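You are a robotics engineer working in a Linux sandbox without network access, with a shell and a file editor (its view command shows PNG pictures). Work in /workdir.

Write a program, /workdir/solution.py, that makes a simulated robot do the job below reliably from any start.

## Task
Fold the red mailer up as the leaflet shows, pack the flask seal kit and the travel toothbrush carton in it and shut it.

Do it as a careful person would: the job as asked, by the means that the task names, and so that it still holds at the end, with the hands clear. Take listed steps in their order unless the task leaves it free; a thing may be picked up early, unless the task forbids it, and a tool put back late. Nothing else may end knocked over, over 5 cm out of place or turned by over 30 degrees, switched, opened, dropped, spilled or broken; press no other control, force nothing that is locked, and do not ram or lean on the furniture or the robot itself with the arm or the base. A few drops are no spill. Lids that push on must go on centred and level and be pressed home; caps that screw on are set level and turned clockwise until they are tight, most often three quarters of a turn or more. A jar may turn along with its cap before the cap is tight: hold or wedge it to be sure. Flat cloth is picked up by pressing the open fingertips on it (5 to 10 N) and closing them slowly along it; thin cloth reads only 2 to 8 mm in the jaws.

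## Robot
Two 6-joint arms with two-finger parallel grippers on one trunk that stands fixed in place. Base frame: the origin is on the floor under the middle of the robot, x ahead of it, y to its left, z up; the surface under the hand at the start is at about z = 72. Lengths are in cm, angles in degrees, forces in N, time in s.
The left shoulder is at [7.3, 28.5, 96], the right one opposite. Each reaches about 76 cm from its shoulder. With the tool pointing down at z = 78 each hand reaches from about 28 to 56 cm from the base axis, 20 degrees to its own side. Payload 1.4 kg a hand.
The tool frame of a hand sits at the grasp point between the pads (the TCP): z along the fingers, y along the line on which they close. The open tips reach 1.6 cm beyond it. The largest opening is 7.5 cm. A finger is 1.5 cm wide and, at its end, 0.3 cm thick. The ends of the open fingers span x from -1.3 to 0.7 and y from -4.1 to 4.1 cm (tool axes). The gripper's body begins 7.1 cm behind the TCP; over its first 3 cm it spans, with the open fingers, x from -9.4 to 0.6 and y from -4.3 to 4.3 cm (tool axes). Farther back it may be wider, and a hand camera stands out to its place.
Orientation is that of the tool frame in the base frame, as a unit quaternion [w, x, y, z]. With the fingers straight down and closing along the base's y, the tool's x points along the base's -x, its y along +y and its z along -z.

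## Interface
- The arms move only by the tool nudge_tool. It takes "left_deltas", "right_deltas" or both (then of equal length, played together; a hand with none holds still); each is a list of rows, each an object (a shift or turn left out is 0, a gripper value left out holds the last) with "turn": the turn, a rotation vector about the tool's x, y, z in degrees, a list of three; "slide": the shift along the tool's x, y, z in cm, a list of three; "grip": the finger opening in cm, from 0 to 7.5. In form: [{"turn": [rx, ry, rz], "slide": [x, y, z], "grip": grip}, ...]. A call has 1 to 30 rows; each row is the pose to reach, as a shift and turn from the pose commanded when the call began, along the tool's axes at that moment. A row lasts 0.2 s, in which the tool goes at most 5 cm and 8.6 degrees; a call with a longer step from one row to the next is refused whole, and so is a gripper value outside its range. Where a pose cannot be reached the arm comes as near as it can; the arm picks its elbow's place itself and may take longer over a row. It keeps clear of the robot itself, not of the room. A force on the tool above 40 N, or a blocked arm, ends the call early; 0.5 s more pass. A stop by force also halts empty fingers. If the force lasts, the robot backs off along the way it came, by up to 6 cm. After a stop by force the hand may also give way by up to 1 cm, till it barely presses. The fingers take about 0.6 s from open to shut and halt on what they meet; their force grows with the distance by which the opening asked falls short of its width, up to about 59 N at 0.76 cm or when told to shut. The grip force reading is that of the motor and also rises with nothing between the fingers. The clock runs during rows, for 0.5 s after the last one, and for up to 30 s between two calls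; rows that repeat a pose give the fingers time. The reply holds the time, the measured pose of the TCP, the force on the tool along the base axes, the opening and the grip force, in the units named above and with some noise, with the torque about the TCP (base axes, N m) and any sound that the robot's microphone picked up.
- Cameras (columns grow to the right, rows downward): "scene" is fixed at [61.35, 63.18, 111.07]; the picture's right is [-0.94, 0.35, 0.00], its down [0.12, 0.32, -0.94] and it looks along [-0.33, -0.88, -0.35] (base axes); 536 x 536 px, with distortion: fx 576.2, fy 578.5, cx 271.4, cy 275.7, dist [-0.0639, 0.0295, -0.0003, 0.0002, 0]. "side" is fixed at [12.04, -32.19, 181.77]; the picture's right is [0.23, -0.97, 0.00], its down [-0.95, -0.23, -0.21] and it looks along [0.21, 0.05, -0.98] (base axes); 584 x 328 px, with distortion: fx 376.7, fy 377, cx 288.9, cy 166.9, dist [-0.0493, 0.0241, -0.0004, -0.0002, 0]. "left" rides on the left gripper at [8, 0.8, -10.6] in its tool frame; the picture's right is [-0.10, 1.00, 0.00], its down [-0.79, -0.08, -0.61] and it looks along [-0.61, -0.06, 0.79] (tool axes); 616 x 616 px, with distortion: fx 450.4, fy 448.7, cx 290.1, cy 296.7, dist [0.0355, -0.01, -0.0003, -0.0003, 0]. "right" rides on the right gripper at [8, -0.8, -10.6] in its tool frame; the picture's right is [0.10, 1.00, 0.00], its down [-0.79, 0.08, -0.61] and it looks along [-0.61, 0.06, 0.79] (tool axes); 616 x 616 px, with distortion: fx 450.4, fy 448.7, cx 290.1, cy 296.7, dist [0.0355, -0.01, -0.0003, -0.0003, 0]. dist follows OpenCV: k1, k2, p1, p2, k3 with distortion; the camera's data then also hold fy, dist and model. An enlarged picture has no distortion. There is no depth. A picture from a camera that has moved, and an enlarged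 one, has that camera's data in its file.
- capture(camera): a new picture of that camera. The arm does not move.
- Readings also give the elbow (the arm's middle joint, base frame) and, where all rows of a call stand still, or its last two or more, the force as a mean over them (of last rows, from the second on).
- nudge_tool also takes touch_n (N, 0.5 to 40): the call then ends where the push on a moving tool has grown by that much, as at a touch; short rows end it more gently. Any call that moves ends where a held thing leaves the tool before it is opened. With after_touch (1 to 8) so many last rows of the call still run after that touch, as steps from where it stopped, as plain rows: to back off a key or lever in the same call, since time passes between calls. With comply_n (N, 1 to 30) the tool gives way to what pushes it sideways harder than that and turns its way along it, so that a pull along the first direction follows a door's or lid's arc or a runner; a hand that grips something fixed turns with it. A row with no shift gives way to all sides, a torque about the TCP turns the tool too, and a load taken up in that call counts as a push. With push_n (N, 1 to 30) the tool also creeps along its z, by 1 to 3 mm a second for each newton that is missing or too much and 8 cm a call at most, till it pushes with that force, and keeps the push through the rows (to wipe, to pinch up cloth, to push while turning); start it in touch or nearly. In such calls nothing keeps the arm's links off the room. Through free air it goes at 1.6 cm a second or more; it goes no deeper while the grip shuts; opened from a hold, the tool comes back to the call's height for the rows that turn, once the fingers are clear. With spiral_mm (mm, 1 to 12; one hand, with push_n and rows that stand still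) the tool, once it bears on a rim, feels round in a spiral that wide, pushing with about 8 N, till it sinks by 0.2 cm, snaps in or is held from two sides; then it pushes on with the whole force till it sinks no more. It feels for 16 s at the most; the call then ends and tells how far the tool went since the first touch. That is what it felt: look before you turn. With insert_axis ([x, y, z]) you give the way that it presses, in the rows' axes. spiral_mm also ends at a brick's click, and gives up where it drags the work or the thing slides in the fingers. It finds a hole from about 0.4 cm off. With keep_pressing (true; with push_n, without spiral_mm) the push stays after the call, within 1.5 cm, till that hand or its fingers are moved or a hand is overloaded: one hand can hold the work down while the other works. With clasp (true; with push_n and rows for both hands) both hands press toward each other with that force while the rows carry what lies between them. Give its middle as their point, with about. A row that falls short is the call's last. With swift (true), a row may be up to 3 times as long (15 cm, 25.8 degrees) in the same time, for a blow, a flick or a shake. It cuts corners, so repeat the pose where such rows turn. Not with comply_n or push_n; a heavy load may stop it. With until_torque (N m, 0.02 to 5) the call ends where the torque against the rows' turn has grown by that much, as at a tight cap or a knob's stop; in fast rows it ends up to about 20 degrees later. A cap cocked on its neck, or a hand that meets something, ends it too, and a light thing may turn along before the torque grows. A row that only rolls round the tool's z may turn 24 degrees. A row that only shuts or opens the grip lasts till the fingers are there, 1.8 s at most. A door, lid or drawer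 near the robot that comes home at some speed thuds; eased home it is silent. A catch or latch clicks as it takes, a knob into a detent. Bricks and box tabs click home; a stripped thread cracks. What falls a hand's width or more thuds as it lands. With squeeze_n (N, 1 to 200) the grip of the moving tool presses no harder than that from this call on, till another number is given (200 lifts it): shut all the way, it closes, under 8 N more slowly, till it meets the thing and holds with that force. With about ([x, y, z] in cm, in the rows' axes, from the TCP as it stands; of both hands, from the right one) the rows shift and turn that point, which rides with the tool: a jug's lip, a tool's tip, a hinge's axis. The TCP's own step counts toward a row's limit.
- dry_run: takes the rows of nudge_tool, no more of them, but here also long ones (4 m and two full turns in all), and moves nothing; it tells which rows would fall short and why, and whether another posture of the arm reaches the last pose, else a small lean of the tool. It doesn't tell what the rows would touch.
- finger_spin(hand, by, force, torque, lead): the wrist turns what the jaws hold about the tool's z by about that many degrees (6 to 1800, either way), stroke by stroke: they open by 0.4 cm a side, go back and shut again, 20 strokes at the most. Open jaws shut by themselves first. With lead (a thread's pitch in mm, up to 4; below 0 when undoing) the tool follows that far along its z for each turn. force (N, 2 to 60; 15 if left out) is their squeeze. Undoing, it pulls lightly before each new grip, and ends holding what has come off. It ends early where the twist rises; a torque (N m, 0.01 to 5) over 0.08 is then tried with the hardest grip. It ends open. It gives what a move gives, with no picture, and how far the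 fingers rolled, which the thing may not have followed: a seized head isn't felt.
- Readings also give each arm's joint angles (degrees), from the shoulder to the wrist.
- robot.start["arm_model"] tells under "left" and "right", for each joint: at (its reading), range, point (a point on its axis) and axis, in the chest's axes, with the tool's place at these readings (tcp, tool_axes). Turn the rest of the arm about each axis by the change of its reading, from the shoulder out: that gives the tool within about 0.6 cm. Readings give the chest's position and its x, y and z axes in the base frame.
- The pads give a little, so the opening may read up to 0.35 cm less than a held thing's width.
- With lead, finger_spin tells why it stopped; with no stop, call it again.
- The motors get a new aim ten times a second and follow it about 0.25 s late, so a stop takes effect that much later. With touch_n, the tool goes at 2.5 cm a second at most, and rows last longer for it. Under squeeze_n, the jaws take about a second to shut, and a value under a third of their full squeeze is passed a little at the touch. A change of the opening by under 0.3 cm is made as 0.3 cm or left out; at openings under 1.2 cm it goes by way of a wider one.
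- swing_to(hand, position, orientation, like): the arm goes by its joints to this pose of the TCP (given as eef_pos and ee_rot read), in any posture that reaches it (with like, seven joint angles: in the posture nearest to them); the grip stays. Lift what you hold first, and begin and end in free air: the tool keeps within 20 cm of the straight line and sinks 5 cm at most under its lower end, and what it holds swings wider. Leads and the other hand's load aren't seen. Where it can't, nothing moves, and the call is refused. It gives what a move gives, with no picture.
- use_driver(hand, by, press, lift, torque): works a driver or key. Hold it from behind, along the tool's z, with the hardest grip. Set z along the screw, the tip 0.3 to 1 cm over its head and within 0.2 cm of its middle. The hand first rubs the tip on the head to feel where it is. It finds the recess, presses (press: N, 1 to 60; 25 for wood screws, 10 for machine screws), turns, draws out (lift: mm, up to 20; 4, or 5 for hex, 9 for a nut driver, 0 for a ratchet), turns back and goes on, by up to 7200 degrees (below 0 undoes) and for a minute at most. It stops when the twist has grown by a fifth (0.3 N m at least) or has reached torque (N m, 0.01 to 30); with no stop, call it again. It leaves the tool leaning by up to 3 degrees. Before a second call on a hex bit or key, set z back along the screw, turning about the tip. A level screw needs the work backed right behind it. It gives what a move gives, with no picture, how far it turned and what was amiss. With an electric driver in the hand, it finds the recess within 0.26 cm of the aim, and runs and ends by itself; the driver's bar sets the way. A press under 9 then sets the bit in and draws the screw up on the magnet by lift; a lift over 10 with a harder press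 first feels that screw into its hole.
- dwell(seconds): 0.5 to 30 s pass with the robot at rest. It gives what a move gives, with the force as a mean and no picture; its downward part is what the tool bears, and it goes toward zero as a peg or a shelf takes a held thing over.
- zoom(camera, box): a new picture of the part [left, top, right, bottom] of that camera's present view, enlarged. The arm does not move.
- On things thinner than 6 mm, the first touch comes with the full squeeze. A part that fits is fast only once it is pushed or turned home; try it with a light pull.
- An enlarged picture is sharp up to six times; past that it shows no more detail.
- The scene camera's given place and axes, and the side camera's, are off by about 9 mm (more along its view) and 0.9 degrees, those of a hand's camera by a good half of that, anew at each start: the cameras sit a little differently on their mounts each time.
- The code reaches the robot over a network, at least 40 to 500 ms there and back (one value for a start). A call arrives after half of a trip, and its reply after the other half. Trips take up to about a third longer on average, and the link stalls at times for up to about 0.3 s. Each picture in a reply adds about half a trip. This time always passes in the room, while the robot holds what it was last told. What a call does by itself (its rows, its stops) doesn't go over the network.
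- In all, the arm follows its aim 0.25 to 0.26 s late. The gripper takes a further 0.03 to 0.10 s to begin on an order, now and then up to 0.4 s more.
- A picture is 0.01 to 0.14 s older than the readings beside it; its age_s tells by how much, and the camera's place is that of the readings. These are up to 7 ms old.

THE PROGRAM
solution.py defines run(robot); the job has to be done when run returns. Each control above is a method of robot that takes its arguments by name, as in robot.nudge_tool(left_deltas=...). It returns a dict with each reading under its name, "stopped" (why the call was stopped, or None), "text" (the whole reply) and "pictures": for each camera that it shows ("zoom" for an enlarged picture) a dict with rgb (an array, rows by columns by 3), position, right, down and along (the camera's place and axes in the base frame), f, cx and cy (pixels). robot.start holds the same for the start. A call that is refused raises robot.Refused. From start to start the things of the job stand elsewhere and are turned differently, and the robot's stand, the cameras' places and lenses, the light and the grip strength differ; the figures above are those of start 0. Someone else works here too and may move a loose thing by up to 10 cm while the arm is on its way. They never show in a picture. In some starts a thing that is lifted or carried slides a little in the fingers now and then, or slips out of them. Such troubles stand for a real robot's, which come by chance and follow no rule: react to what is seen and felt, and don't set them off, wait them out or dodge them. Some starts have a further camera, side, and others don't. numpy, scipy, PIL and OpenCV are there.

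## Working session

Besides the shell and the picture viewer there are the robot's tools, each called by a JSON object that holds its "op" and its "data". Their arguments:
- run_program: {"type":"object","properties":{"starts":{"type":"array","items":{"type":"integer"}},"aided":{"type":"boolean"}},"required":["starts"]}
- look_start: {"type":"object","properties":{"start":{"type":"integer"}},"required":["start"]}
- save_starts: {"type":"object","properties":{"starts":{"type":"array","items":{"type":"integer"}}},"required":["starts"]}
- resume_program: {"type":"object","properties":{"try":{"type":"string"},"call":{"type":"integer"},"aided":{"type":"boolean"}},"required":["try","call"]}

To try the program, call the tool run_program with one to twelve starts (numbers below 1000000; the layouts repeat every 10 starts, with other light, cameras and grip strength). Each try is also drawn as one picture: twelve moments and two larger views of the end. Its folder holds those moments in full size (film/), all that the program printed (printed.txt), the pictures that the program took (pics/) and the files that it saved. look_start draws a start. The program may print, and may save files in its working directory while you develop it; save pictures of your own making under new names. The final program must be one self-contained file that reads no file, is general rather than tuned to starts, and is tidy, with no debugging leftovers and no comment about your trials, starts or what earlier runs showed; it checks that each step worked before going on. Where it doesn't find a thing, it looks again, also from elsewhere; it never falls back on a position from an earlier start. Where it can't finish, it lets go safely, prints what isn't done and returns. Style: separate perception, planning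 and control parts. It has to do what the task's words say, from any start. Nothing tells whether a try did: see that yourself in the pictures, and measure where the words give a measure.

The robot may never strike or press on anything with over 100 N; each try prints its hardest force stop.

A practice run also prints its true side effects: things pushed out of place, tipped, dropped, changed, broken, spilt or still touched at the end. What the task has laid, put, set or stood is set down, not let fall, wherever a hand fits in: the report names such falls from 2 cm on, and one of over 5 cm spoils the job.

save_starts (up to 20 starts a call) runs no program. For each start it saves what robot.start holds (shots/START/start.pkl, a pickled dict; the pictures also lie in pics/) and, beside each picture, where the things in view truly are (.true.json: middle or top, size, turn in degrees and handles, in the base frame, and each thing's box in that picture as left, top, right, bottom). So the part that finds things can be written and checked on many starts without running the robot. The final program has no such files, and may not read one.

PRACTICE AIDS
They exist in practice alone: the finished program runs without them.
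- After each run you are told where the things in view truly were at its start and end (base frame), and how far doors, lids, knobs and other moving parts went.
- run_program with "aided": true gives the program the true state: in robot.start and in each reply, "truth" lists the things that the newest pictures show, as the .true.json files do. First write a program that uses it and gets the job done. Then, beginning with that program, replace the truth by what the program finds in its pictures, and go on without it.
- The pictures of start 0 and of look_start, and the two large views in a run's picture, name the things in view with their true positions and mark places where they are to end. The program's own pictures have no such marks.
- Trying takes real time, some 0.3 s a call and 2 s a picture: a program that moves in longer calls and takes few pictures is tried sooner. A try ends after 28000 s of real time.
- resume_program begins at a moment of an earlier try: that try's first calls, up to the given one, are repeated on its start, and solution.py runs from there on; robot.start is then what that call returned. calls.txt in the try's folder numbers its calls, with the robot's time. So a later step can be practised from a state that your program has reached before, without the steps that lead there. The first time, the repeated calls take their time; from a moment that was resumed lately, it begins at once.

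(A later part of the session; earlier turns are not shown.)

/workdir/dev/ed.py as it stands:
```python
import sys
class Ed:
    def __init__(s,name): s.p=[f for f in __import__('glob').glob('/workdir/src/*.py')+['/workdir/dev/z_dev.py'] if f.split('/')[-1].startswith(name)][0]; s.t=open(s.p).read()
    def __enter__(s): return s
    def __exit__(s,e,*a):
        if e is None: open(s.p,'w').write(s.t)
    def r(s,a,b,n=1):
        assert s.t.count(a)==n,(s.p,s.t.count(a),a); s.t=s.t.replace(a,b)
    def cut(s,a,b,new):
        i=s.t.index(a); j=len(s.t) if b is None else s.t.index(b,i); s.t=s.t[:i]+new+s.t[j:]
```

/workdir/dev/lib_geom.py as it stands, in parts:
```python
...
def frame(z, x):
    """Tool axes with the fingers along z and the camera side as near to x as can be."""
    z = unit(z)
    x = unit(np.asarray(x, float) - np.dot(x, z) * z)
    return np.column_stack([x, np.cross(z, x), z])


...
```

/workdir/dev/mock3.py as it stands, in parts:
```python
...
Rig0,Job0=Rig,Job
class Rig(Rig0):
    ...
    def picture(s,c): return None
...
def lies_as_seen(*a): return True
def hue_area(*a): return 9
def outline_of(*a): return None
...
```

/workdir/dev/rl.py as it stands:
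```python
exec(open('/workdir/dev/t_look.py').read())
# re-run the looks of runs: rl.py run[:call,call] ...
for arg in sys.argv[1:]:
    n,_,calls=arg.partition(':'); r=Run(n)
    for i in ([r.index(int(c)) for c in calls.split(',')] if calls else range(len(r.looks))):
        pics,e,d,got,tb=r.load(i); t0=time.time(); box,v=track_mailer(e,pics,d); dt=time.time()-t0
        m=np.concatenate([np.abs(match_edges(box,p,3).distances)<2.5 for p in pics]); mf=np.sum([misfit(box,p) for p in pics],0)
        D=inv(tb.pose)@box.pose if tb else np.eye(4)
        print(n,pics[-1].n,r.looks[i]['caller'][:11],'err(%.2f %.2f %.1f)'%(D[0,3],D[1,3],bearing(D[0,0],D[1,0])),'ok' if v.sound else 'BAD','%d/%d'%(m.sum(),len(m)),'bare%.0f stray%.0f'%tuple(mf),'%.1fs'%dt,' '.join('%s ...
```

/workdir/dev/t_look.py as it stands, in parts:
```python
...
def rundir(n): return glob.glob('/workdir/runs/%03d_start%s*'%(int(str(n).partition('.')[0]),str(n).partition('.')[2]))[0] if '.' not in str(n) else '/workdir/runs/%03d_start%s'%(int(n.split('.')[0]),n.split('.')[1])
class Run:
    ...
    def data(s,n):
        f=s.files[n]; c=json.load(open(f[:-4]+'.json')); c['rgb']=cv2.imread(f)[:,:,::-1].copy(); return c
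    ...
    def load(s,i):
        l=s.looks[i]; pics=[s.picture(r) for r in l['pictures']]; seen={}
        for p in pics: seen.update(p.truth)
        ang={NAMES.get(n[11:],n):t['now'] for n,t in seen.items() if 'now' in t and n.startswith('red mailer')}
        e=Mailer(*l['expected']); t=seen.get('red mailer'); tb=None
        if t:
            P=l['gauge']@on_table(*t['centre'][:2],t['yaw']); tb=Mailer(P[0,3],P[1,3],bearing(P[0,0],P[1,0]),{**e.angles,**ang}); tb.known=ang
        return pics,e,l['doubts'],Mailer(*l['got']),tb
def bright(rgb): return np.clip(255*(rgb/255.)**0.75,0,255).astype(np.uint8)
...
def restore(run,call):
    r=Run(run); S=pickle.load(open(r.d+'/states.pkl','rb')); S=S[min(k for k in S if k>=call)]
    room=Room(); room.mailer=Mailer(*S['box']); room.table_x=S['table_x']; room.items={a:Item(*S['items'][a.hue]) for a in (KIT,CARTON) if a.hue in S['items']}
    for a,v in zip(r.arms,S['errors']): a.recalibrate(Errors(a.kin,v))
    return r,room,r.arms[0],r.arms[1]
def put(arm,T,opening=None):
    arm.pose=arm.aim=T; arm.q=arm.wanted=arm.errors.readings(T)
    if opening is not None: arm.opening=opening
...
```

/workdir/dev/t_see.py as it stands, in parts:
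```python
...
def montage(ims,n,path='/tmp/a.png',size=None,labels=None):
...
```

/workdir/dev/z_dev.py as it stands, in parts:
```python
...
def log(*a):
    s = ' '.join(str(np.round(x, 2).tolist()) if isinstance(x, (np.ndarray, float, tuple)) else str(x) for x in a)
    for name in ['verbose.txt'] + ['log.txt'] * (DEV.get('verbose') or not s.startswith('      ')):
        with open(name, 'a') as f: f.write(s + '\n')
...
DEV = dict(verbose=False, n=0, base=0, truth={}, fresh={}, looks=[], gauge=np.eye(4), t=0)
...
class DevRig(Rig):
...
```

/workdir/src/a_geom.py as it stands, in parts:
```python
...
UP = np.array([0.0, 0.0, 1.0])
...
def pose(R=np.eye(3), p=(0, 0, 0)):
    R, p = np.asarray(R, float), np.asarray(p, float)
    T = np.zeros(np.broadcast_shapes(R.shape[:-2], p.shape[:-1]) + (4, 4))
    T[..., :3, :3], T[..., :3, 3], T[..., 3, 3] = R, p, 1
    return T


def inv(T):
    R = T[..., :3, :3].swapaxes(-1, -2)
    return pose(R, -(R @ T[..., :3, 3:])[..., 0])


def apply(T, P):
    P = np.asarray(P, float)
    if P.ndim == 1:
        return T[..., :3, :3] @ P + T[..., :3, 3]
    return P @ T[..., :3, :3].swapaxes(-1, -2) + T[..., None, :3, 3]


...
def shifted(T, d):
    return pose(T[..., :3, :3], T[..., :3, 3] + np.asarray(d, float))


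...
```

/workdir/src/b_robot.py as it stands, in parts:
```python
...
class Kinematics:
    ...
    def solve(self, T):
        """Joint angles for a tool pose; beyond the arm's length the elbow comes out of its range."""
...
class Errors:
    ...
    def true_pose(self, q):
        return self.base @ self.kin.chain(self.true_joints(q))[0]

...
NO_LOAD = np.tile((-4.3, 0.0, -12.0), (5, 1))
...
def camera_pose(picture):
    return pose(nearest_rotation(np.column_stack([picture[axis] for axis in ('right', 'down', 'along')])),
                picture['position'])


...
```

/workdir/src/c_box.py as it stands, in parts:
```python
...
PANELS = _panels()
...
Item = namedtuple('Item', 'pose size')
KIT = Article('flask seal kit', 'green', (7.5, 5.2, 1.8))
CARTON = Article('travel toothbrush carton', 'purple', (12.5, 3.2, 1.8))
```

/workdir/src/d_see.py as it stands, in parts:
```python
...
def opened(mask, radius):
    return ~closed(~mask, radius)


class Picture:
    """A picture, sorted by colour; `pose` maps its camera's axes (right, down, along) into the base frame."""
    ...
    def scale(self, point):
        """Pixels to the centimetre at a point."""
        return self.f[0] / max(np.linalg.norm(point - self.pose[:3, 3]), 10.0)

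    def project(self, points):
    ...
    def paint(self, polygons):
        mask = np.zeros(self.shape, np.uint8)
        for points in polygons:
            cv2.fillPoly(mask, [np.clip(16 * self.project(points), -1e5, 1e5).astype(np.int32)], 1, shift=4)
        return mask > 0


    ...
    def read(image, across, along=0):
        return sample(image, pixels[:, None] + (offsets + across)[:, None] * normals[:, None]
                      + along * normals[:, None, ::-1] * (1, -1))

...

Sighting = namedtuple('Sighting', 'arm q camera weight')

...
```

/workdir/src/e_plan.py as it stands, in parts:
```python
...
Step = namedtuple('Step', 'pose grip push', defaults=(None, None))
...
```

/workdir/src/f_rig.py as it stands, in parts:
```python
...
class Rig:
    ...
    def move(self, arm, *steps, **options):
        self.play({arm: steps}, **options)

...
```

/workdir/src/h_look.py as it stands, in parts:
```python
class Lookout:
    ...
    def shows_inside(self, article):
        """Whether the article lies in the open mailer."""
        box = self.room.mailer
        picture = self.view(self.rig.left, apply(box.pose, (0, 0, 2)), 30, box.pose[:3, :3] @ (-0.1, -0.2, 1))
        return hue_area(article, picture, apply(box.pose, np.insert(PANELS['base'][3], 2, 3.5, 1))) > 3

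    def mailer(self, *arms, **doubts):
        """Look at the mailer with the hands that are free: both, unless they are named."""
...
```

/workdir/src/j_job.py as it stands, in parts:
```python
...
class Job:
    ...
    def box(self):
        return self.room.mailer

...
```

```bash
cd /workdir; python3 - <<'E'
exec(open('dev/ed.py').read())
with Ed('i_') as e:
    e.r("""    rig.move(arm, Step(shifted(T, lead), None, -22 * UP), hold=1)
""","""    try:
        rig.move(arm, Step(shifted(T, lead), None, -22 * UP), hold=1)
    except Trouble:
        rig.move(arm, Step(shifted(T, lead), None, -17 * UP), hold=1)
""")
with Ed('z_dev') as e:
    e.r("class DevLookout(Lookout):","""_pick_up = pick_up
def pick_up(rig, arm, item, grasp, lead):
    held = _pick_up(rig, arm, item, grasp, lead); DEV['held'] = (item, held); in_hand_log(rig, arm, 'lifted'); return held
def in_hand_log(rig, arm, tag):
    item, held = DEV['held']; p = rig.picture(arm.name); t = p.truth.get((KIT if item.size[0] < 9 else CARTON).name)
    DEV.setdefault('hands', []).append(dict(p.record, item=tuple(item), held=held, gauge=DEV['gauge'])); pickle.dump(DEV['hands'], open('hands.pkl', 'wb'))
    if t: log('   in hand', tag, DEV['n'], np.round(apply(inv(arm.pose @ inv(held)), apply(DEV['gauge'], t['centre'])), 1), 'tilt', t.get('tilt'), 'o', arm.opening)
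    else: log('   in hand', tag, 'unseen', arm.opening)
_settle = Rig0.settle
def settle(s, arm, *a):
    r = _settle(s, arm, *a)
    if arm.load is not NO_LOAD: in_hand_log(s, arm, 'over')
    return r
DevRig.settle = settle
class DevLookout(Lookout):""")
    e.r("if k in doubts or k[:3] not in ('top', 'inn') or","if k in doubts or k[:3] not in ('top', 'inn') or")
E
cat > /tmp/s1.py <<'E'
exec(open('/workdir/dev/t_look.py').read())
import re
for s in (10,12,13,14,15,17,19):
    txt=open(rundir('84.%d'%s)+'/log.txt').read(); out=[]
    for m in re.finditer(r'== _put_in \[\'green\'.*call (\d+)',txt):
        r,room,L,R=restore('84.%d'%s,int(m.group(1)))
        for n in re.findall(r'NOT still there (\d+)|inside green \w+ (\d+)',txt[m.end():])[:1]:
            n=int(n[0] or n[1]); d=r.data(n); 
            L.raw=camera_pose(d)@inv(L.mount); put(L,L.errors.true_pose(L.kin.solve(L.raw)),7.5); p=Picture(d,[L],'left')
            if KIT in room.items: out.append('%d:%s %.1f in%.1f'%(n,lies_as_seen(KIT,room.items[KIT],p),hue_area(KIT,p,outline_of(room.items[KIT],p)),hue_area(KIT,p,apply(room.mailer.pose,np.insert(PANELS['base'][3],2,3.5,1)))))
    print(s,*out,sep=' | ')
E
python3 /tmp/s1.py; python3 dev/rl.py 84.13:459 84.14:480 84.19:469; (python3 dev/mock3.py 0 1 2 > /tmp/m1.txt 2>&1 &) ; python3 dev/mock3.py 7 3 9; sleep 5; cat /tmp/m1.txt
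```

```text
10 | 422:False 7.3 in0.0 | 436:False 6.9 in0.0 | 468:False 0.0 in5.6
12 | 470:False 4.5 in0.0 | 484:False 4.0 in0.0 | 498:False 4.3 in0.0 | 512:False 4.3 in0.0 | 526:False 3.9 in0.0 | 541:False 3.4 in0.0
13 | 435:False 0.0 in13.7
14 | 410:False 7.5 in0.0 | 425:False 7.3 in0.0 | 457:False 0.0 in16.3
15 | 453:False 5.2 in0.0 | 467:False 6.4 in0.0 | 480:False 5.3 in0.0 | 494:False 5.6 in0.0 | 508:False 6.0 in0.0 | 521:False 5.4 in0.0
17 | 426:False 3.4 in0.0 | 440:False 4.1 in0.0 | 454:False 4.0 in0.0 | 469:False 3.4 in0.0 | 483:False 4.0 in0.0 | 497:False 4.2 in0.0
19 | 444:False 0.0 in14.1
84.13 459  err(-0.01 -0.02 -0.4) ok 408/452 bare0 stray0 0.2s tR=92/86 iR=87/94 tL=93/86 iL=87/94
84.14 480  err(0.18 0.09 0.3) ok 419/461 bare0 stray0 0.2s tR=92/85 iR=87/94 tL=92/85 iL=87/94
84.19 469  err(0.12 -0.08 -0.9) ok 396/433 bare0 stray0 0.2s tR=92/86 iR=87/94 tL=92/86 iL=87/94
7 31s; 3 32s; 9 29s; 
margin 
table _carry:-0.7 _lift_side:0.4
zone _fold_ear:-1.4 _fold_ear/go:-1.4 _turn/go:0.4
arms _press_home:0.8 _press_home/go:1.4 _bend_flap:1.6
0 31s; 1 29s; 2 30s; 
margin _tuck_in/go:2.1 _bend_flap:2.2 until/go:3.4 _turn/go:3.6
table _carry:-0.7 _lift_side:0.4
zone _fold_ear/go:-1.5 _fold_ear:-1.5
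arms _press_home:0.6 _press_home/go:1.2
```

```bash
cd /workdir; cat > /tmp/s2.py <<'E'
exec(open('/workdir/dev/t_look.py').read())
import re
ims=[];lab=[]
for s,n in ((10,422),(12,470),(17,426),(15,453),(14,410),(10,468)):
    txt=open(rundir('84.%d'%s)+'/log.txt').read()
    c=max(int(m.group(1)) for m in re.finditer(r'== _put_in \[\'green\'.*call (\d+)',txt) if int(m.group(1))<n)
    r,room,L,R=restore('84.%d'%s,c); d=r.data(n)
    L.raw=camera_pose(d)@inv(L.mount); put(L,L.errors.true_pose(L.kin.solve(L.raw)),7.5); p=Picture(d,[L],'left')
    im=bright(d['rgb']); im[p.hues['green']]=(0,255,0); im[p.hidden]=im[p.hidden]//2+np.uint8([0,0,90])
    it=room.items[KIT]
    for more in (1.4,8): cv2.polylines(im,[p.project(outline_of(it._replace(size=it.size+(more,more,0)),p)).astype(np.int32)],True,(255,0,0))
    rgb=cv2.GaussianBlur(d['rgb'].astype(np.float32),(0,0),.9); level=rgb.min(2); plain=(level>0.62*rgb.max(2))&~p.hidden; w=np.median(rgb[plain&(level>=np.percentile(level[plain],50))],0)
    m=p.paint([outline_of(it,p)]) if n!=468 else p.paint([apply(room.mailer.pose,[(-2,-2.5,2),(2,-2.5,2),(2,2.5,2),(-2,2.5,2)])]); v=rgb[m]/w; v=v[v.max(1)<0.45]
    print(s,'white',w.round(),'kit',np.median(v,0).round(2),'g/r',np.percentile(v[:,1]/v[:,0],(10,50,90)).round(2),'b/g',np.percentile(v[:,2]/v[:,1],(10,50,90)).round(2))
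    ims.append(im); lab.append(s)
montage(ims,3,size=(440,440),labels=lab)
E
python3 /tmp/s2.py
```

```text
10 white [184. 186. 191.] kit [0.2  0.26 0.27] g/r [1.15 1.28 1.47] b/g [0.98 1.05 1.09]
12 white [201. 193. 181.] kit [0.2  0.26 0.26] g/r [1.11 1.25 1.44] b/g [0.95 1.03 1.07]
17 white [204. 205. 210.] kit [0.21 0.27 0.27] g/r [1.12 1.25 1.41] b/g [0.98 1.05 1.08]
15 white [188. 185. 180.] kit [0.2  0.25 0.25] g/r [1.11 1.25 1.44] b/g [0.96 1.04 1.07]
14 white [213. 219. 217.] kit [0.2  0.26 0.26] g/r [1.16 1.28 1.45] b/g [0.98 1.05 1.08]
10 white [197. 197. 202.] kit [0.16 0.21 0.22] g/r [1.02 1.26 1.38] b/g [0.96 1.05 1.1 ]
```

View /tmp/a.png

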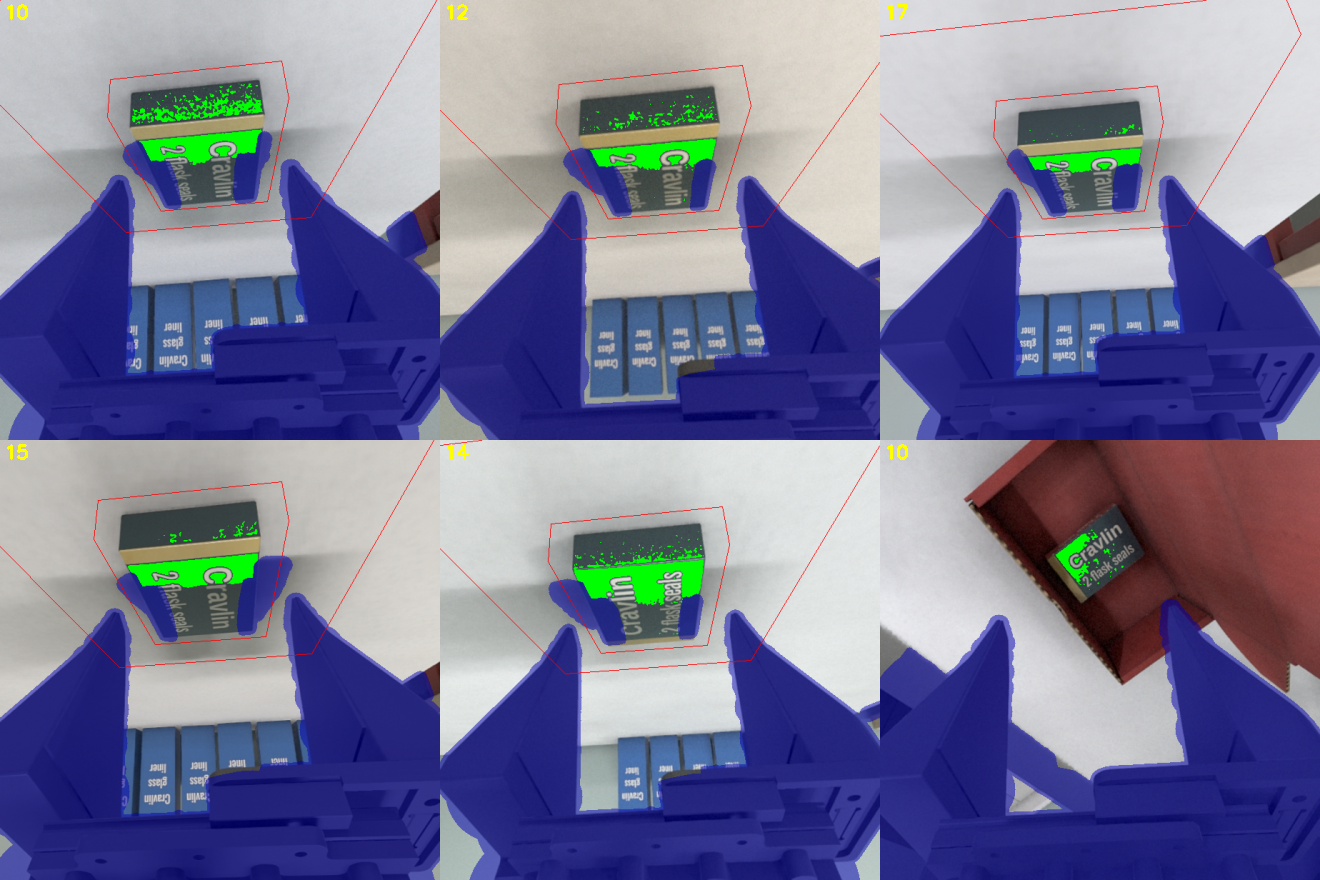

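```bash
cd /workdir; python3 - <<'E'
exec(open('dev/ed.py').read())
with Ed('d_') as e:
    e.r("""        if self.arm:
            black =""","""        self.tints = {'green': (g > 1.06 * r) & (b > r) & (b < 1.25 * g) & (g < 0.42) & ~self.hidden,
                      'purple': (b > 1.25 * g + 0.01) & (r > 1.05 * g) & (b > r) & ~self.hidden}
        if self.arm:
            black =""")
    e.r('''"""A picture, sorted by colour; `pose` maps its camera's axes (right, down, along) into the base frame."""''','''"""A picture, sorted by colour; `pose` maps its camera's axes (right, down, along) into the base frame.

    `hues` mark only what is surely an article's colour; `tints` also take in what it looks like in the shade.
    """''')
    e.r("(opened(picture.hues[article.hue], 1) & picture.paint([outline])).sum() / picture.scale(outline.mean(0)) ** 2","(opened(picture.tints[article.hue], 2) & picture.paint([outline])).sum() / picture.scale(outline.mean(0)) ** 2")
    e.r("np.any(list(picture.hues.values()), 0)","np.any(list(picture.tints.values()), 0)")
E
cat > /tmp/s3.py <<'E'
exec(open('/workdir/dev/t_look.py').read())
import re
ims=[];lab=[]
for run in sys.argv[1:]:
    txt=open(rundir(run)+'/log.txt').read(); out=[]; r0=Run(run); caps=sorted(r0.files)
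    for m in re.finditer(r'== _put_(\w+) \[\'(\w+)\'.*call (\d+)',txt):
        c=int(m.group(3)); art=KIT if m.group(2)=='green' else CARTON
        r,room,L,R=restore(run,c); it=room.items.get(art)
        if it is None: continue
        for n in [n for n in caps if n>c][:9]:
            arm=L if 'left' in r.files[n] else R; d=r.data(n)
            arm.raw=camera_pose(d)@inv(arm.mount); put(arm,arm.errors.true_pose(arm.kin.solve(arm.raw)),min(7.5,it.size[1]+3))
            if np.linalg.norm(arm.pose[:3,3]-it.pose[:3,3])<5:
                p=Picture(d,[arm],arm.name); f=lambda i:[hue_area(art,p,outline_of(i._replace(size=i.size+(k,k,0)),p)) for k in (1.4,8)]
                out.append('%s %.0f/%.0f'%(art.hue[0],*f(it))+''.join('-+'[int(lies_as_seen(art,it._replace(pose=it.pose@pose(p=dd)),p))] for dd in ((0,0,0),(.6,0,0),(-.6,0,0),(0,.6,0),(2,0,0),(-2,0,0),(0,2,0)))); break
    for m in re.finditer(r'inside (\w+) \w+ (\d+)',txt):
        n=int(m.group(2)); r,room,L,R=restore(run,max(k for k in pickle.load(open(r0.d+'/states.pkl','rb')) if k<n)); d=r.data(n)
        L.raw=camera_pose(d)@inv(L.mount); put(L,L.errors.true_pose(L.kin.solve(L.raw)),7.5); p=Picture(d,[L],'left')
        out.append('in %.0f %.0f'%tuple(hue_area(a,p,apply(room.mailer.pose,np.insert(PANELS['base'][3],2,3.5,1))) for a in (KIT,CARTON)))
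    print(run,*out,sep=' | ')
E
python3 /tmp/s3.py 84.10 84.11 84.12 84.13 84.14 84.15 84.16 84.17 84.18 84.19 81.3 81.9
```

```text
84.10 | g 26/24------- | p 24/26------- | g 22/19++++--- | g 22/19++++--- | g 23/20++++--- | in 21 0 | in 19 0 | in 19 0 | in 19 0
84.11 | g 29/27++-----
84.12 | g 25/23------- | p 28/30------- | g 20/18++++--- | g 20/17++++--- | g 20/18++++--- | g 20/18++++--- | g 20/17++++--- | g 20/17++++---
84.13 | g 29/30-+----- | p 23/25------- | g 24/21++++--- | p 25/27------- | in 24 0
84.14 | g 24/21++++-+- | p 32/34------- | g 24/21++++--- | g 23/21++++--- | g 24/21++++--- | p 32/34------- | in 23 0
84.15 | g 25/26------- | p 29/32------- | g 23/20++++--- | g 23/20++++--- | g 23/20++++--- | g 23/20++++--- | g 23/21++++--- | g 23/20++++---
84.16 | g 26/24------- | p 30/33-------
84.17 | g 25/24------- | p 25/27------- | g 20/18++++--- | g 20/18++++--- | g 20/18++++--- | g 20/18++-+--- | g 20/18++++--- | g 20/18++++---
84.18 | g 25/23------- | p 24/26-------
84.19 | g 30/29+-+---- | p 31/33------- | g 26/23++++-+- | p 30/32------- | in 25 0
81.3 | g 24/21++++--- | p 0/2-------
81.9 | g 23/21++++--- | p 31/34-------
```

```bash
cd /workdir; python3 - <<'E'
exec(open('dev/ed.py').read())
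with Ed('d_') as e:
    e.cut("def hue_area(","Sighting = ",'''def tinted_area(article, picture, item):
    """How much of the article's colour (cm2) shows within the outline of an item."""
    tinted = opened(picture.tints[article.hue], 2) & picture.paint([outline_of(item, picture)])
    return tinted.sum() / picture.scale(item.pose[:3, 3]) ** 2


def lies_as_seen(article, item, picture):
    """Whether the article's colour shows where the item is, and not on the table round it."""
    tight, wide = (tinted_area(article, picture, Item(item.pose, item.size + (more, more, 0))) for more in (1.2, 8))
    return tight > max(6, 0.96 * wide)


''')
with Ed('h_') as e:
    e.r("return hue_area(article, picture, apply(box.pose, np.insert(PANELS['base'][3], 2, 3.5, 1))) > 3","return tinted_area(article, picture, Item(shifted(box.pose, 3 * UP), (18.5, 10, 1))) > 6")
E
sed -i 's/^def hue_area/def tinted_area/' dev/mock3.py
sed -i 's/hue_area(art,p,outline_of(i._replace(size=i.size+(k,k,0)),p)) for k in (1.4,8)/tinted_area(art,p,i._replace(size=i.size+(k,k,0))) for k in (1.2,8)/; s/hue_area(a,p,apply(room.mailer.pose,np.insert(PANELS\[.base.\]\[3\],2,3.5,1)))/tinted_area(a,p,Item(shifted(room.mailer.pose,3*UP),(18.5,10,1)))/; s/%.0f\/%.0f/%.1f\/%.1f/' /tmp/s3.py; python3 /tmp/s3.py 84.10 84.11 84.12 84.13 84.14 84.15 84.16 84.17 84.18 84.19 81.3 81.9 | cut -c1-150
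```

```text
84.10 | g 29.1/29.1++++--- | p 28.5/28.5+++++-- | g 26.2/26.2++++--- | g 26.4/26.4++++--- | g 27.2/27.2++++--- | in 22 0 | in 20 0 | in 20 0 | in 20 0
84.11 | g 32.2/32.2++++---
84.12 | g 27.9/27.9++++--- | p 33.7/33.7++++-+- | g 24.2/24.2++++--- | g 24.0/24.0++++--- | g 24.2/24.2++++--- | g 24.2/24.2++++--- | g 23.9/23.9++++-
84.13 | g 32.7/32.7+++---- | p 27.8/27.8+++++-- | g 29.3/29.3++++-+- | p 29.6/29.6+++++-- | in 25 0
84.14 | g 28.3/28.3++++-+- | p 37.5/37.5++++-+- | g 28.2/28.2++++-+- | g 27.8/27.8++++-+- | g 28.3/28.3++++-+- | p 37.5/37.5++++-+- | in 24 0
84.15 | g 28.5/28.5++++--- | p 34.8/34.8++++-+- | g 27.5/27.5++++--- | g 27.6/27.6++++--- | g 27.5/27.5++++--- | g 27.5/27.5++++--- | g 27.9/27.9++++-
84.16 | g 29.2/29.2++++--- | p 35.8/35.8++++-+-
84.17 | g 28.4/28.4++++--- | p 30.0/30.0+++++-- | g 23.9/23.9++++--- | g 24.1/24.1++++--- | g 24.1/24.1++++--- | g 23.8/23.8++++--- | g 24.2/24.2++++-
84.18 | g 28.1/28.1++++--- | p 28.1/28.1+++++--
84.19 | g 34.1/34.1++++--- | p 36.4/36.4++++-+- | g 31.1/31.1++++-+- | p 35.5/35.5++++-+- | in 26 0
81.3 | g 28.6/28.6++++--- | p 0.0/1.8-------
81.9 | g 28.4/28.4+++++-- | p 37.0/37.0+-++-+-
```

```bash
cd /workdir; python3 dev/mock3.py 4; dev/mk "LAST=9"; cat > dev/sm <<'E'
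#!/bin/bash
# dev/sm RUN : troubles of every start of a run
for d in /workdir/runs/$(printf %03d $1)_start*; do echo "--- ${d##*_}: $(grep -E 'DONE|FAILED' $d/log.txt | cut -c1-150)"; grep -E "TROUBLE|BAD|False|NOT|!!|stopped|thud|out of reach" $d/log.txt | grep -v "row . (.* hand): the held thing left" | cut -c1-${2:-190} | head -8; done
E
chmod +x dev/sm
```

```text
4 29s; 
margin 
table _carry:-0.7 _lift_side:0.4
zone _fold_ear:-0.3 _fold_ear/go:-0.3
arms _press_home:2.0
```

{"op": "run_program", "data": {"starts": [20,21,22,23,24,25,26,27,28,29], "aided": true}}

```text
start 20: the program ran to its end; ended at 1788 s after 603 calls; force stops 0; side effects: none; picture: runs/085_start20/film.png
truly, at the start (base frame, cm): red mailer middle [34.9, -13.3, 72.1], turned -64.0 degrees; flask seal kit middle [46.3, 14.6, 72.9], turned 47.0 degrees; red mailer inside top [35.3, -13.2, 72.3], turned -64.0 degrees; travel toothbrush carton middle [29.6, -39.0, 72.9], turned 44.0 degrees; red mailer right front ear middle [32.8, -27.5, 72.1], turned to -0.0 degrees (shut 90.0, open 0.0); red mailer front wall middle [27.5, -17.0, 72.1], turned to 0.0 degrees (shut 90.0, open 0.0); red mailer right outer wall middle [40.7, -25.0, 72.1], turned to -0.0 degrees (shut 90.0, open 0.0); red mailer right wall top middle [42.2, -28.1, 72.1], turned to -0.0 degrees (shut 90.0, open 0.0); red mailer right inner wall middle [43.7, -31.2, 72.1], turned to -0.0 degrees (shut 90.0, open 0.0); red mailer right back ear middle [47.4, -20.3, 72.1], turned to 0.0 degrees (shut 90.0, open 0.0); red mailer left front ear middle [22.4, -6.4, 72.1], turned to -0.0 degrees (shut 90.0, open 0.0); red mailer back wall middle [42.4, -9.7, 72.1], turned to -0.0 degrees (shut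 90.0, open 0.0); red mailer left outer wall middle [29.2, -1.7, 72.1], turned to -0.0 degrees (shut 90.0, open 0.0); red mailer left wall top middle [27.6, 1.4, 72.1], turned to -0.0 degrees (shut 90.0, open 0.0); red mailer right lid wing middle [54.5, -15.9, 72.1], turned to 0.0 degrees (shut 90.0, open 0.0); red mailer left back ear middle [37.0, 0.8, 72.1], turned to 0.0 degrees (shut 90.0, open 0.0)
truly, at the end (base frame, cm): red mailer middle [41.0, -1.0, 72.1], turned -61.0 degrees; flask seal kit middle [40.6, -0.9, 73.2], turned 29.0 degrees; red mailer inside top [41.3, -0.8, 72.3], turned -61.0 degrees; travel toothbrush carton middle [40.4, -1.4, 75.0], turned 119.0 degrees; red mailer left wall top middle [36.4, 7.4, 78.5], turned to 85.0 degrees (shut 90.0, open 0.0); red mailer left back ear middle [38.9, 8.7, 75.1], turned to 89.5 degrees (shut 90.0, open 0.0); red mailer right front ear middle [43.0, -10.7, 75.2], turned to 89.4 degrees (shut 90.0, open 0.0); red mailer left outer wall middle [36.2, 7.7, 75.3], turned to 89.6 degrees (shut 90.0, open 0.0); red mailer right wall top middle [45.6, -9.3, 78.5], turned to 85.3 degrees (shut 90.0, open 0.0); red mailer left inner wall middle [36.6, 7.1, 75.4], turned to 94.3 degrees (shut 90.0, open 0.0); red mailer left lid wing middle [36.9, 6.8, 75.9], turned to 89.1 degrees (shut 90.0, open 0.0); red mailer left front ear middle [33.8, 6.0, 75.2], turned to 89.4 degrees (shut 90.0, open 0.0); red mailer right outer wall middle [45.7, -9.6, 75.3], turned to 89.6 degrees (shut 90.0, open 0.0); red mailer right inner wall middle [45.4, -9.0, 75.4], turned to 94.0 degrees (shut 90.0, open 0.0); leaflet middle [66.0, -54.8, 85.3], turned -92.0 degrees; red mailer right lid wing middle [45.3, -8.5, 75.9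], turned to 89.1 degrees (shut 90.0, open 0.0)
truly, parts that move: red mailer right front ear turns from 90 (shut) to 0 (open) degrees: -0 at the start, -18.1 to 140.9 on the way, 89.4 at the end; red mailer front wall turns from 90 (shut) to 0 (open) degrees: 0 at the start, 0 to 144.5 on the way, 89.2 at the end; red mailer right outer wall turns from 90 (shut) to 0 (open) degrees: -0 at the start, -0 to 90.4 on the way, 89.6 at the end; red mailer right wall top turns from 90 (shut) to 0 (open) degrees: -0 at the start, -0 to 91.9 on the way, 85.3 at the end; red mailer right inner wall turns from 90 (shut) to 0 (open) degrees: -0 at the start, -0 to 111.4 on the way, 94 at the end; red mailer right back ear turns from 90 (shut) to 0 (open) degrees: 0 at the start, -27.9 to 146.5 on the way, 89.5 at the end; red mailer left front ear turns from 90 (shut) to 0 (open) degrees: -0 at the start, -18.1 to 147.4 on the way, 89.4 at the end; red mailer back wall turns from 90 (shut) to 0 (open) degrees: -0 at the start, -0 to 146.7 on the way, 91.2 at the end

start 21: the program ran to its end; ended at 1653 s after 650 calls; force stops 0; side effects: none; picture: runs/085_start21/film.png
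truly, at the start (base frame, cm): red mailer middle [44.7, -8.7, 72.1], turned -168.0 degrees; flask seal kit middle [47.6, 17.2, 72.9], turned -114.0 degrees; red mailer inside top [44.8, -9.1, 72.3], turned -168.0 degrees; travel toothbrush carton middle [41.7, -53.1, 72.9], turned -21.0 degrees; red mailer right front ear middle [31.5, -3.3, 72.1], turned to -0.0 degrees (shut 90.0, open 0.0); red mailer right back ear middle [34.9, -19.2, 72.1], turned to 0.0 degrees (shut 90.0, open 0.0); red mailer right lid wing middle [37.4, -27.1, 72.1], turned to 0.0 degrees (shut 90.0, open 0.0); red mailer right outer wall middle [32.0, -11.5, 72.1], turned to -0.0 degrees (shut 90.0, open 0.0); red mailer right wall top middle [28.6, -12.2, 72.1], turned to -0.0 degrees (shut 90.0, open 0.0); red mailer front wall middle [42.9, -0.7, 72.1], turned to 0.0 degrees (shut 90.0, open 0.0); red mailer right inner wall middle [25.3, -12.9, 72.1], turned to -0.0 degrees (shut 90.0, open 0.0); red mailer back wall middle [46.4, -16.9, 72.1], turned to -0.0 degrees (shut 90.0, open 0.0); red mailer lid middle [48.2, -24.8, 72.1], turned to -0.0 degrees (shut 90.0, open 0.0); red mailer tuck flap middle [49.8, -32.4, 72.1], turned to -0.0 degrees (shut 90.0, open 0.0); red mailer left front ear middle [54.4, 1.7, 72.1], turned to -0.0 degrees (shut 90.0, open 0.0); red mailer left lid wing middle [58.9, -22.5, 72.1], turned to 0.0 degrees (shut 90.0, open 0.0)
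truly, at the end (base frame, cm): red mailer middle [48.8, 3.4, 72.1], turned -84.0 degrees; flask seal kit middle [48.1, 3.4, 73.2], turned -172.0 degrees; red mailer inside top [49.2, 3.5, 72.3], turned -84.0 degrees; travel toothbrush carton middle [47.7, 1.2, 75.0], turned 99.0 degrees; red mailer left wall top middle [47.8, 12.9, 78.5], turned to 85.3 degrees (shut 90.0, open 0.0); red mailer right wall top middle [49.8, -6.0, 78.5], turned to 84.8 degrees (shut 90.0, open 0.0); red mailer right lid wing middle [49.4, -5.3, 79.4], turned to 88.3 degrees (shut 90.0, open 0.0); red mailer left lid wing middle [47.5, 12.1, 79.4], turned to 89.0 degrees (shut 90.0, open 0.0); red mailer left outer wall middle [47.8, 13.2, 75.3], turned to 89.6 degrees (shut 90.0, open 0.0); red mailer right outer wall middle [49.9, -6.4, 75.3], turned to 89.6 degrees (shut 90.0, open 0.0); red mailer right front ear middle [47.0, -6.3, 75.1], turned to 89.5 degrees (shut 90.0, open 0.0); red mailer left back ear middle [50.6, 13.2, 75.1], turned to 89.5 degrees (shut 90.0, open 0.0); red mailer left inner wall middle [47.9, 12.5, 75.4], turned to 94.1 degrees (shut 90.0, open 0.0); red mailer right inner wall middle [49.8, -5.6, 75.4], turned to 94.6 degrees (shut 90.0, open 0.0); red mailer left front ear middle [45.0, 12.6, 75.1], turned to 89.5 degrees (shut 90.0, open 0.0); red mailer right back ear middle [52.6, -5.7, 75.1], turned to 89.5 degrees (shut 90.0, open 0.0)
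truly, parts that move: red mailer right front ear turns from 90 (shut) to 0 (open) degrees: -0 at the start, -20.3 to 141.8 on the way, 89.5 at the end; red mailer right back ear turns from 90 (shut) to 0 (open) degrees: 0 at the start, -27.2 to 147.4 on the way, 89.5 at the end; red mailer right lid wing turns from 90 (shut) to 0 (open) degrees: 0 at the start, 0 to 145.4 on the way, 88.3 at the end; red mailer right outer wall turns from 90 (shut) to 0 (open) degrees: -0 at the start, -0 to 90.4 on the way, 89.6 at the end; red mailer right wall top turns from 90 (shut) to 0 (open) degrees: -0 at the start, -0 to 98.2 on the way, 84.8 at the end; red mailer front wall turns from 90 (shut) to 0 (open) degrees: 0 at the start, 0 to 145.4 on the way, 90.9 at the end; red mailer right inner wall turns from 90 (shut) to 0 (open) degrees: -0 at the start, -0 to 110.1 on the way, 94.6 at the end; red mailer back wall turns from 90 (shut) to 0 (open) degrees: -0 at the start, -0 to 146.2 on the way, 91.2 at the end

start 22: the program ran to its end; ended at 2163 s after 788 calls; force stops 0; side effects: none; picture: runs/085_start22/film.png
truly, at the start (base frame, cm): red mailer middle [45.7, -7.1, 72.1], turned -82.0 degrees; flask seal kit middle [49.7, 29.4, 72.9], turned -55.0 degrees; red mailer inside top [46.1, -7.1, 72.3], turned -82.0 degrees; travel toothbrush carton middle [35.4, -37.1, 72.9], turned -119.0 degrees; red mailer left front ear middle [36.1, 3.5, 72.1], turned to -0.0 degrees (shut 90.0, open 0.0); red mailer left wall top middle [43.6, 9.2, 72.1], turned to -0.0 degrees (shut 90.0, open 0.0); red mailer left outer wall middle [44.0, 5.8, 72.1], turned to -0.0 degrees (shut 90.0, open 0.0); red mailer left inner wall middle [43.1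, 12.6, 72.1], turned to -0.0 degrees (shut 90.0, open 0.0); red mailer right front ear middle [39.2, -19.8, 72.1], turned to -0.0 degrees (shut 90.0, open 0.0); red mailer front wall middle [37.5, -8.2, 72.1], turned to 0.0 degrees (shut 90.0, open 0.0); red mailer left back ear middle [52.3, 5.6, 72.1], turned to 0.0 degrees (shut 90.0, open 0.0); red mailer right outer wall middle [47.4, -20.0, 72.1], turned to -0.0 degrees (shut 90.0, open 0.0); red mailer right wall top middle [47.9, -23.5, 72.1], turned to -0.0 degrees (shut 90.0, open 0.0); red mailer right inner wall middle [48.3, -26.8, 72.1], turned to -0.0 degrees (shut 90.0, open 0.0); red mailer back wall middle [54.0, -6.0, 72.1], turned to -0.0 degrees (shut 90.0, open 0.0); red mailer right back ear middle [55.3, -17.7, 72.1], turned to 0.0 degrees (shut 90.0, open 0.0)
truly, at the end (base frame, cm): red mailer middle [46.4, 3.2, 72.1], turned -78.0 degrees; flask seal kit middle [45.4, 2.8, 73.2], turned 13.0 degrees; red mailer inside top [46.7, 3.3, 72.3], turned -78.0 degrees; travel toothbrush carton middle [43.9, 4.9, 75.0], turned -71.0 degrees; red mailer right lid wing middle [47.7, -5.5, 79.4], turned to 88.3 degrees (shut 90.0, open 0.0); red mailer right wall top middle [48.3, -6.1, 78.5], turned to 84.5 degrees (shut 90.0, open 0.0); red mailer left wall top middle [44.4, 12.5, 78.5], turned to 85.1 degrees (shut 90.0, open 0.0); red mailer left lid wing middle [44.2, 11.7, 79.4], turned to 89.0 degrees (shut 90.0, open 0.0); red mailer right outer wall middle [48.3, -6.5, 75.3], turned to 89.6 degrees (shut 90.0, open 0.0); red mailer right inner wall middle [48.2, -5.8, 75.5], turned to 94.9 degrees (shut 90.0, open 0.0); red mailer left back ear middle [47.2, 13.1, 75.1], turned to 89.5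 degrees (shut 90.0, open 0.0); red mailer left outer wall middle [44.4, 12.8, 75.3], turned to 89.6 degrees (shut 90.0, open 0.0); red mailer left inner wall middle [44.5, 12.1, 75.4], turned to 94.2 degrees (shut 90.0, open 0.0); red mailer right back ear middle [51.0, -5.6, 75.1], turned to 89.5 degrees (shut 90.0, open 0.0); red mailer left front ear middle [41.7, 11.9, 75.1], turned to 89.5 degrees (shut 90.0, open 0.0); red mailer tuck flap middle [40.6, 2.0, 83.3], turned to 52.2 degrees (shut 90.0, open 0.0)
truly, parts that move: red mailer left front ear turns from 90 (shut) to 0 (open) degrees: -0 at the start, -23.9 to 146.6 on the way, 89.5 at the end; red mailer left wall top turns from 90 (shut) to 0 (open) degrees: -0 at the start, -0 to 90.6 on the way, 85.1 at the end; red mailer left outer wall turns from 90 (shut) to 0 (open) degrees: -0 at the start, -0 to 90.4 on the way, 89.6 at the end; red mailer left inner wall turns from 90 (shut) to 0 (open) degrees: -0 at the start, -0 to 111.4 on the way, 94.2 at the end; red mailer right front ear turns from 90 (shut) to 0 (open) degrees: -0 at the start, -23.9 to 139.9 on the way, 89.5 at the end; red mailer front wall turns from 90 (shut) to 0 (open) degrees: 0 at the start, 0 to 146.7 on the way, 90.9 at the end; red mailer left back ear turns from 90 (shut) to 0 (open) degrees: 0 at the start, -27.9 to 140.8 on the way, 89.5 at the end; red mailer right outer wall turns from 90 (shut) to 0 (open) degrees: -0 at the start, -0 to 90.4 on the way, 89.6 at the end

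start 23: the program ran to its end; ended at 1585 s after 575 calls; force stops 0; side effects: none; picture: runs/085_start23/film.png
truly, at the start (base frame, cm): red mailer middle [45.6, -2.0, 72.1], turned -33.0 degrees; flask seal kit middle [36.4, 27.3, 72.9], turned 81.0 degrees; red mailer inside top [45.8, -1.6, 72.3], turned -33.0 degrees; travel toothbrush carton middle [45.0, -31.4, 72.9], turned 48.0 degrees; red mailer left inner wall middle [28.9, 8.8, 72.1], turned to -0.0 degrees (shut 90.0, open 0.0); red mailer left wall top middle [31.8, 7.0, 72.1], turned to -0.0 degrees (shut 90.0, open 0.0); red mailer left outer wall middle [34.7, 5.1, 72.1], turned to -0.0 degrees (shut 90.0, open 0.0); red mailer left back ear middle [40.2, 11.3, 72.1], turned to 0.0 degrees (shut 90.0, open 0.0); red mailer left front ear middle [31.3, -2.4, 72.1], turned to -0.0 degrees (shut 90.0, open 0.0); red mailer left lid wing middle [45.3, 17.8, 72.1], turned to 0.0 degrees (shut 90.0, open 0.0); red mailer back wall middle [50.1, 5.0, 72.1], turned to -0.0 degrees (shut 90.0, open 0.0); red mailer front wall middle [41.1, -8.9, 72.1], turned to 0.0 degrees (shut 90.0, open 0.0); red mailer lid middle [54.5, 11.9, 72.1], turned to -0.0 degrees (shut 90.0, open 0.0); red mailer tuck flap middle [58.8, 18.4, 72.1], turned to -0.0 degrees (shut 90.0, open 0.0); red mailer right back ear middle [59.9, -1.5, 72.1], turned to 0.0 degrees (shut 90.0, open 0.0); red mailer right outer wall middle [56.6, -9.0, 72.1], turned to -0.0 degrees (shut 90.0, open 0.0)
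truly, at the end (base frame, cm): red mailer middle [42.2, -0.6, 72.1], turned -62.0 degrees; red mailer inside top [42.5, -0.5, 72.3], turned -62.0 degrees; travel toothbrush carton middle [41.4, -0.7, 75.0], turned 118.0 degrees; red mailer left wall top middle [37.7, 7.8, 78.5], turned to 85.4 degrees (shut 90.0, open 0.0); red mailer left back ear middle [40.2, 9.1, 75.1], turned to 89.5 degrees (shut 90.0, open 0.0); red mailer left outer wall middle [37.6, 8.1, 75.3], turned to 89.6 degrees (shut 90.0, open 0.0); red mailer right front ear middle [44.0, -10.4, 75.2], turned to 89.4 degrees (shut 90.0, open 0.0); red mailer left inner wall middle [37.9, 7.4, 75.4], turned to 93.9 degrees (shut 90.0, open 0.0); red mailer left lid wing middle [38.2, 7.1, 75.9], turned to 89.9 degrees (shut 90.0, open 0.0); red mailer right wall top middle [46.6, -9.1, 78.5], turned to 84.5 degrees (shut 90.0, open 0.0); red mailer left front ear middle [35.1, 6.4, 75.2], turned to 89.4 degrees (shut 90.0, open 0.0); red mailer right outer wall middle [46.8, -9.4, 75.3], turned to 89.6 degrees (shut 90.0, open 0.0); red mailer right inner wall middle [46.4, -8.7, 75.4], turned to 94.8 degrees (shut 90.0, open 0.0); red mailer right lid wing middle [46.4, -8.3, 75.9], turned to 89.1 degrees (shut 90.0, open 0.0); red mailer right back ear middle [49.1, -7.7, 75.1], turned to 89.5 degrees (shut 90.0, open 0.0); red mailer front wall middle [37.6, -3.1, 75.3], turned to 89.2 degrees (shut 90.0, open 0.0)
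truly, parts that move: red mailer left inner wall turns from 90 (shut) to 0 (open) degrees: -0 at the start, -0 to 110.7 on the way, 93.9 at the end; red mailer left wall top turns from 90 (shut) to 0 (open) degrees: -0 at the start, -0 to 89.3 on the way, 85.4 at the end; red mailer left outer wall turns from 90 (shut) to 0 (open) degrees: -0 at the start, -0 to 90.4 on the way, 89.6 at the end; red mailer left back ear turns from 90 (shut) to 0 (open) degrees: 0 at the start, -27.9 to 142.2 on the way, 89.5 at the end; red mailer left front ear turns from 90 (shut) to 0 (open) degrees: -0 at the start, -16.9 to 156.3 on the way, 89.4 at the end; red mailer left lid wing turns from 90 (shut) to 0 (open) degrees: 0 at the start, 0 to 152.3 on the way, 89.9 at the end; red mailer back wall turns from 90 (shut) to 0 (open) degrees: -0 at the start, -0 to 146.5 on the way, 91.2 at the end; red mailer front wall turns from 90 (shut) to 0 (open) degrees: 0 at the start, 0 to 144 on the way, 89.2 at the end

start 24: the program ran to its end; ended at 1980 s after 697 calls; force stops 0; side effects: none; picture: runs/085_start24/film.png
truly, at the start (base frame, cm): red mailer middle [45.6, 6.1, 72.1], turned -102.0 degrees; flask seal kit middle [56.2, 40.2, 72.9], turned -168.0 degrees; red mailer inside top [46.0, 6.0, 72.3], turned -102.0 degrees; travel toothbrush carton middle [52.6, -21.5, 72.9], turned -156.0 degrees; red mailer right inner wall middle [41.3, -13.3, 72.1], turned to -0.0 degrees (shut 90.0, open 0.0); red mailer right wall top middle [42.0, -10.0, 72.1], turned to -0.0 degrees (shut 90.0, open 0.0); red mailer left front ear middle [40.2, 19.4, 72.1], turned to -0.0 degrees (shut 90.0, open 0.0)
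truly, at the end (base frame, cm): red mailer middle [46.4, 5.4, 72.1], turned -81.0 degrees; flask seal kit middle [45.6, 5.2, 73.2], turned -170.0 degrees; red mailer inside top [46.8, 5.4, 72.3], turned -81.0 degrees; travel toothbrush carton middle [45.3, 3.1, 75.0], turned -79.0 degrees; red mailer left wall top middle [45.0, 14.8, 78.5], turned to 85.3 degrees (shut 90.0, open 0.0); red mailer left lid wing middle [44.7, 14.0, 79.3], turned to 88.3 degrees (shut 90.0, open 0.0); red mailer right wall top middle [47.8, -4.1, 78.5], turned to 84.5 degrees (shut 90.0, open 0.0); red mailer right lid wing middle [47.3, -3.4, 79.3], turned to 88.3 degrees (shut 90.0, open 0.0); red mailer left outer wall middle [44.9, 15.1, 75.3], turned to 89.6 degrees (shut 90.0, open 0.0); red mailer left back ear middle [47.8, 15.2, 75.1], turned to 89.5 degrees (shut 90.0, open 0.0); red mailer left inner wall middle [45.0, 14.4, 75.4], turned to 94.0 degrees (shut 90.0, open 0.0); red mailer left front ear middle [42.2, 14.3, 75.1], turned to 89.5 degrees (shut 90.0, open 0.0); red mailer right outer wall middle [47.9, -4.4, 75.3], turned to 89.6 degrees (shut 90.0, open 0.0); red mailer right front ear middle [45.0, -4.5, 75.1], turned to 89.5 degrees (shut 90.0, open 0.0); red mailer right inner wall middle [47.8, -3.7, 75.4], turned to 94.8 degrees (shut 90.0, open 0.0); red mailer right back ear middle [50.6, -3.6, 75.1], turned to 89.5 degrees (shut 90.0, open 0.0)
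truly, parts that move: red mailer right inner wall turns from 90 (shut) to 0 (open) degrees: -0 at the start, -0 to 110.8 on the way, 94.8 at the end; red mailer right wall top turns from 90 (shut) to 0 (open) degrees: -0 at the start, -0 to 90 on the way, 84.5 at the end; red mailer left front ear turns from 90 (shut) to 0 (open) degrees: -0 at the start, -22.1 to 157.1 on the way, 89.5 at the end; red mailer right outer wall turns from 90 (shut) to 0 (open) degrees: -0 at the start, -1.4 to 90.4 on the way, 89.6 at the end; red mailer right front ear turns from 90 (shut) to 0 (open) degrees: -0 at the start, -22.1 to 145.4 on the way, 89.5 at the end; red mailer right back ear turns from 90 (shut) to 0 (open) degrees: 0 at the start, -25.8 to 147 on the way, 89.5 at the end; red mailer left outer wall turns from 90 (shut) to 0 (open) degrees: -0 at the start, -0 to 90.5 on the way, 89.6 at the end; red mailer left wall top turns from 90 (shut) to 0 (open) degrees: -0 at the start, -0 to 90 on the way, 85.3 at the end

start 25: the program ran to its end; ended at 2141 s after 759 calls; force stops 0; side effects: none; picture: runs/085_start25/film.png
truly, at the start (base frame, cm): red mailer middle [37.6, -3.2, 72.1], turned -121.0 degrees; flask seal kit middle [39.0, 17.9, 72.9], turned 44.0 degrees; red mailer inside top [37.9, -3.4, 72.3], turned -121.0 degrees; travel toothbrush carton middle [36.4, -32.4, 72.9], turned -157.0 degrees; red mailer left front ear middle [36.5, 11.1, 72.1], turned to -0.0 degrees (shut 90.0, open 0.0); red mailer left outer wall middle [44.2, 8.0, 72.1], turned to -0.0 degrees (shut 90.0, open 0.0); red mailer left wall top middle [45.9, 11.0, 72.1], turned to -0.0 degrees (shut 90.0, open 0.0); red mailer left inner wall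 middle [47.7, 13.9, 72.1], turned to -0.0 degrees (shut 90.0, open 0.0); red mailer front wall middle [30.4, 1.0, 72.1], turned to 0.0 degrees (shut 90.0, open 0.0); red mailer left back ear middle [50.6, 2.8, 72.1], turned to 0.0 degrees (shut 90.0, open 0.0); red mailer back wall middle [44.7, -7.4, 72.1], turned to -0.0 degrees (shut 90.0, open 0.0); red mailer left lid wing middle [57.3, -2.1, 72.1], turned to 0.0 degrees (shut 90.0, open 0.0); red mailer right front ear middle [24.6, -9.2, 72.1], turned to -0.0 degrees (shut 90.0, open 0.0); red mailer right outer wall middle [31.0, -14.4, 72.1], turned to -0.0 degrees (shut 90.0, open 0.0); red mailer lid middle [51.7, -11.6, 72.1], turned to -0.0 degrees (shut 90.0, open 0.0); red mailer right back ear middle [38.6, -17.5, 72.1], turned to 0.0 degrees (shut 90.0, open 0.0)
truly, at the end (base frame, cm): red mailer middle [47.4, 4.0, 72.1], turned -78.0 degrees; flask seal kit middle [47.2, 4.0, 73.2], turned 14.0 degrees; red mailer inside top [47.8, 4.0, 72.3], turned -78.0 degrees; travel toothbrush carton middle [46.6, 3.8, 75.0], turned -77.0 degrees; red mailer right lid wing middle [48.9, -4.7, 79.4], turned to 88.5 degrees (shut 90.0, open 0.0); red mailer right wall top middle [49.4, -5.3, 78.5], turned to 85.0 degrees (shut 90.0, open 0.0); red mailer left wall top middle [45.4, 13.3, 78.5], turned to 85.3 degrees (shut 90.0, open 0.0); red mailer left lid wing middle [45.2, 12.5, 79.4], turned to 88.3 degrees (shut 90.0, open 0.0); red mailer right front ear middle [46.6, -5.9, 75.1], turned to 89.5 degrees (shut 90.0, open 0.0); red mailer right outer wall middle [49.5, -5.7, 75.3], turned to 89.6 degrees (shut 90.0, open 0.0); red mailer right inner wall middle [49.3, -5.0, 75.4], turned to 94.3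 degrees (shut 90.0, open 0.0); red mailer left back ear middle [48.2, 13.9, 75.1], turned to 89.5 degrees (shut 90.0, open 0.0); red mailer left outer wall middle [45.4, 13.6, 75.3], turned to 89.6 degrees (shut 90.0, open 0.0); red mailer left inner wall middle [45.5, 12.9, 75.4], turned to 94.0 degrees (shut 90.0, open 0.0); red mailer right back ear middle [52.2, -4.8, 75.1], turned to 89.5 degrees (shut 90.0, open 0.0); red mailer left front ear middle [42.7, 12.7, 75.1], turned to 89.5 degrees (shut 90.0, open 0.0)
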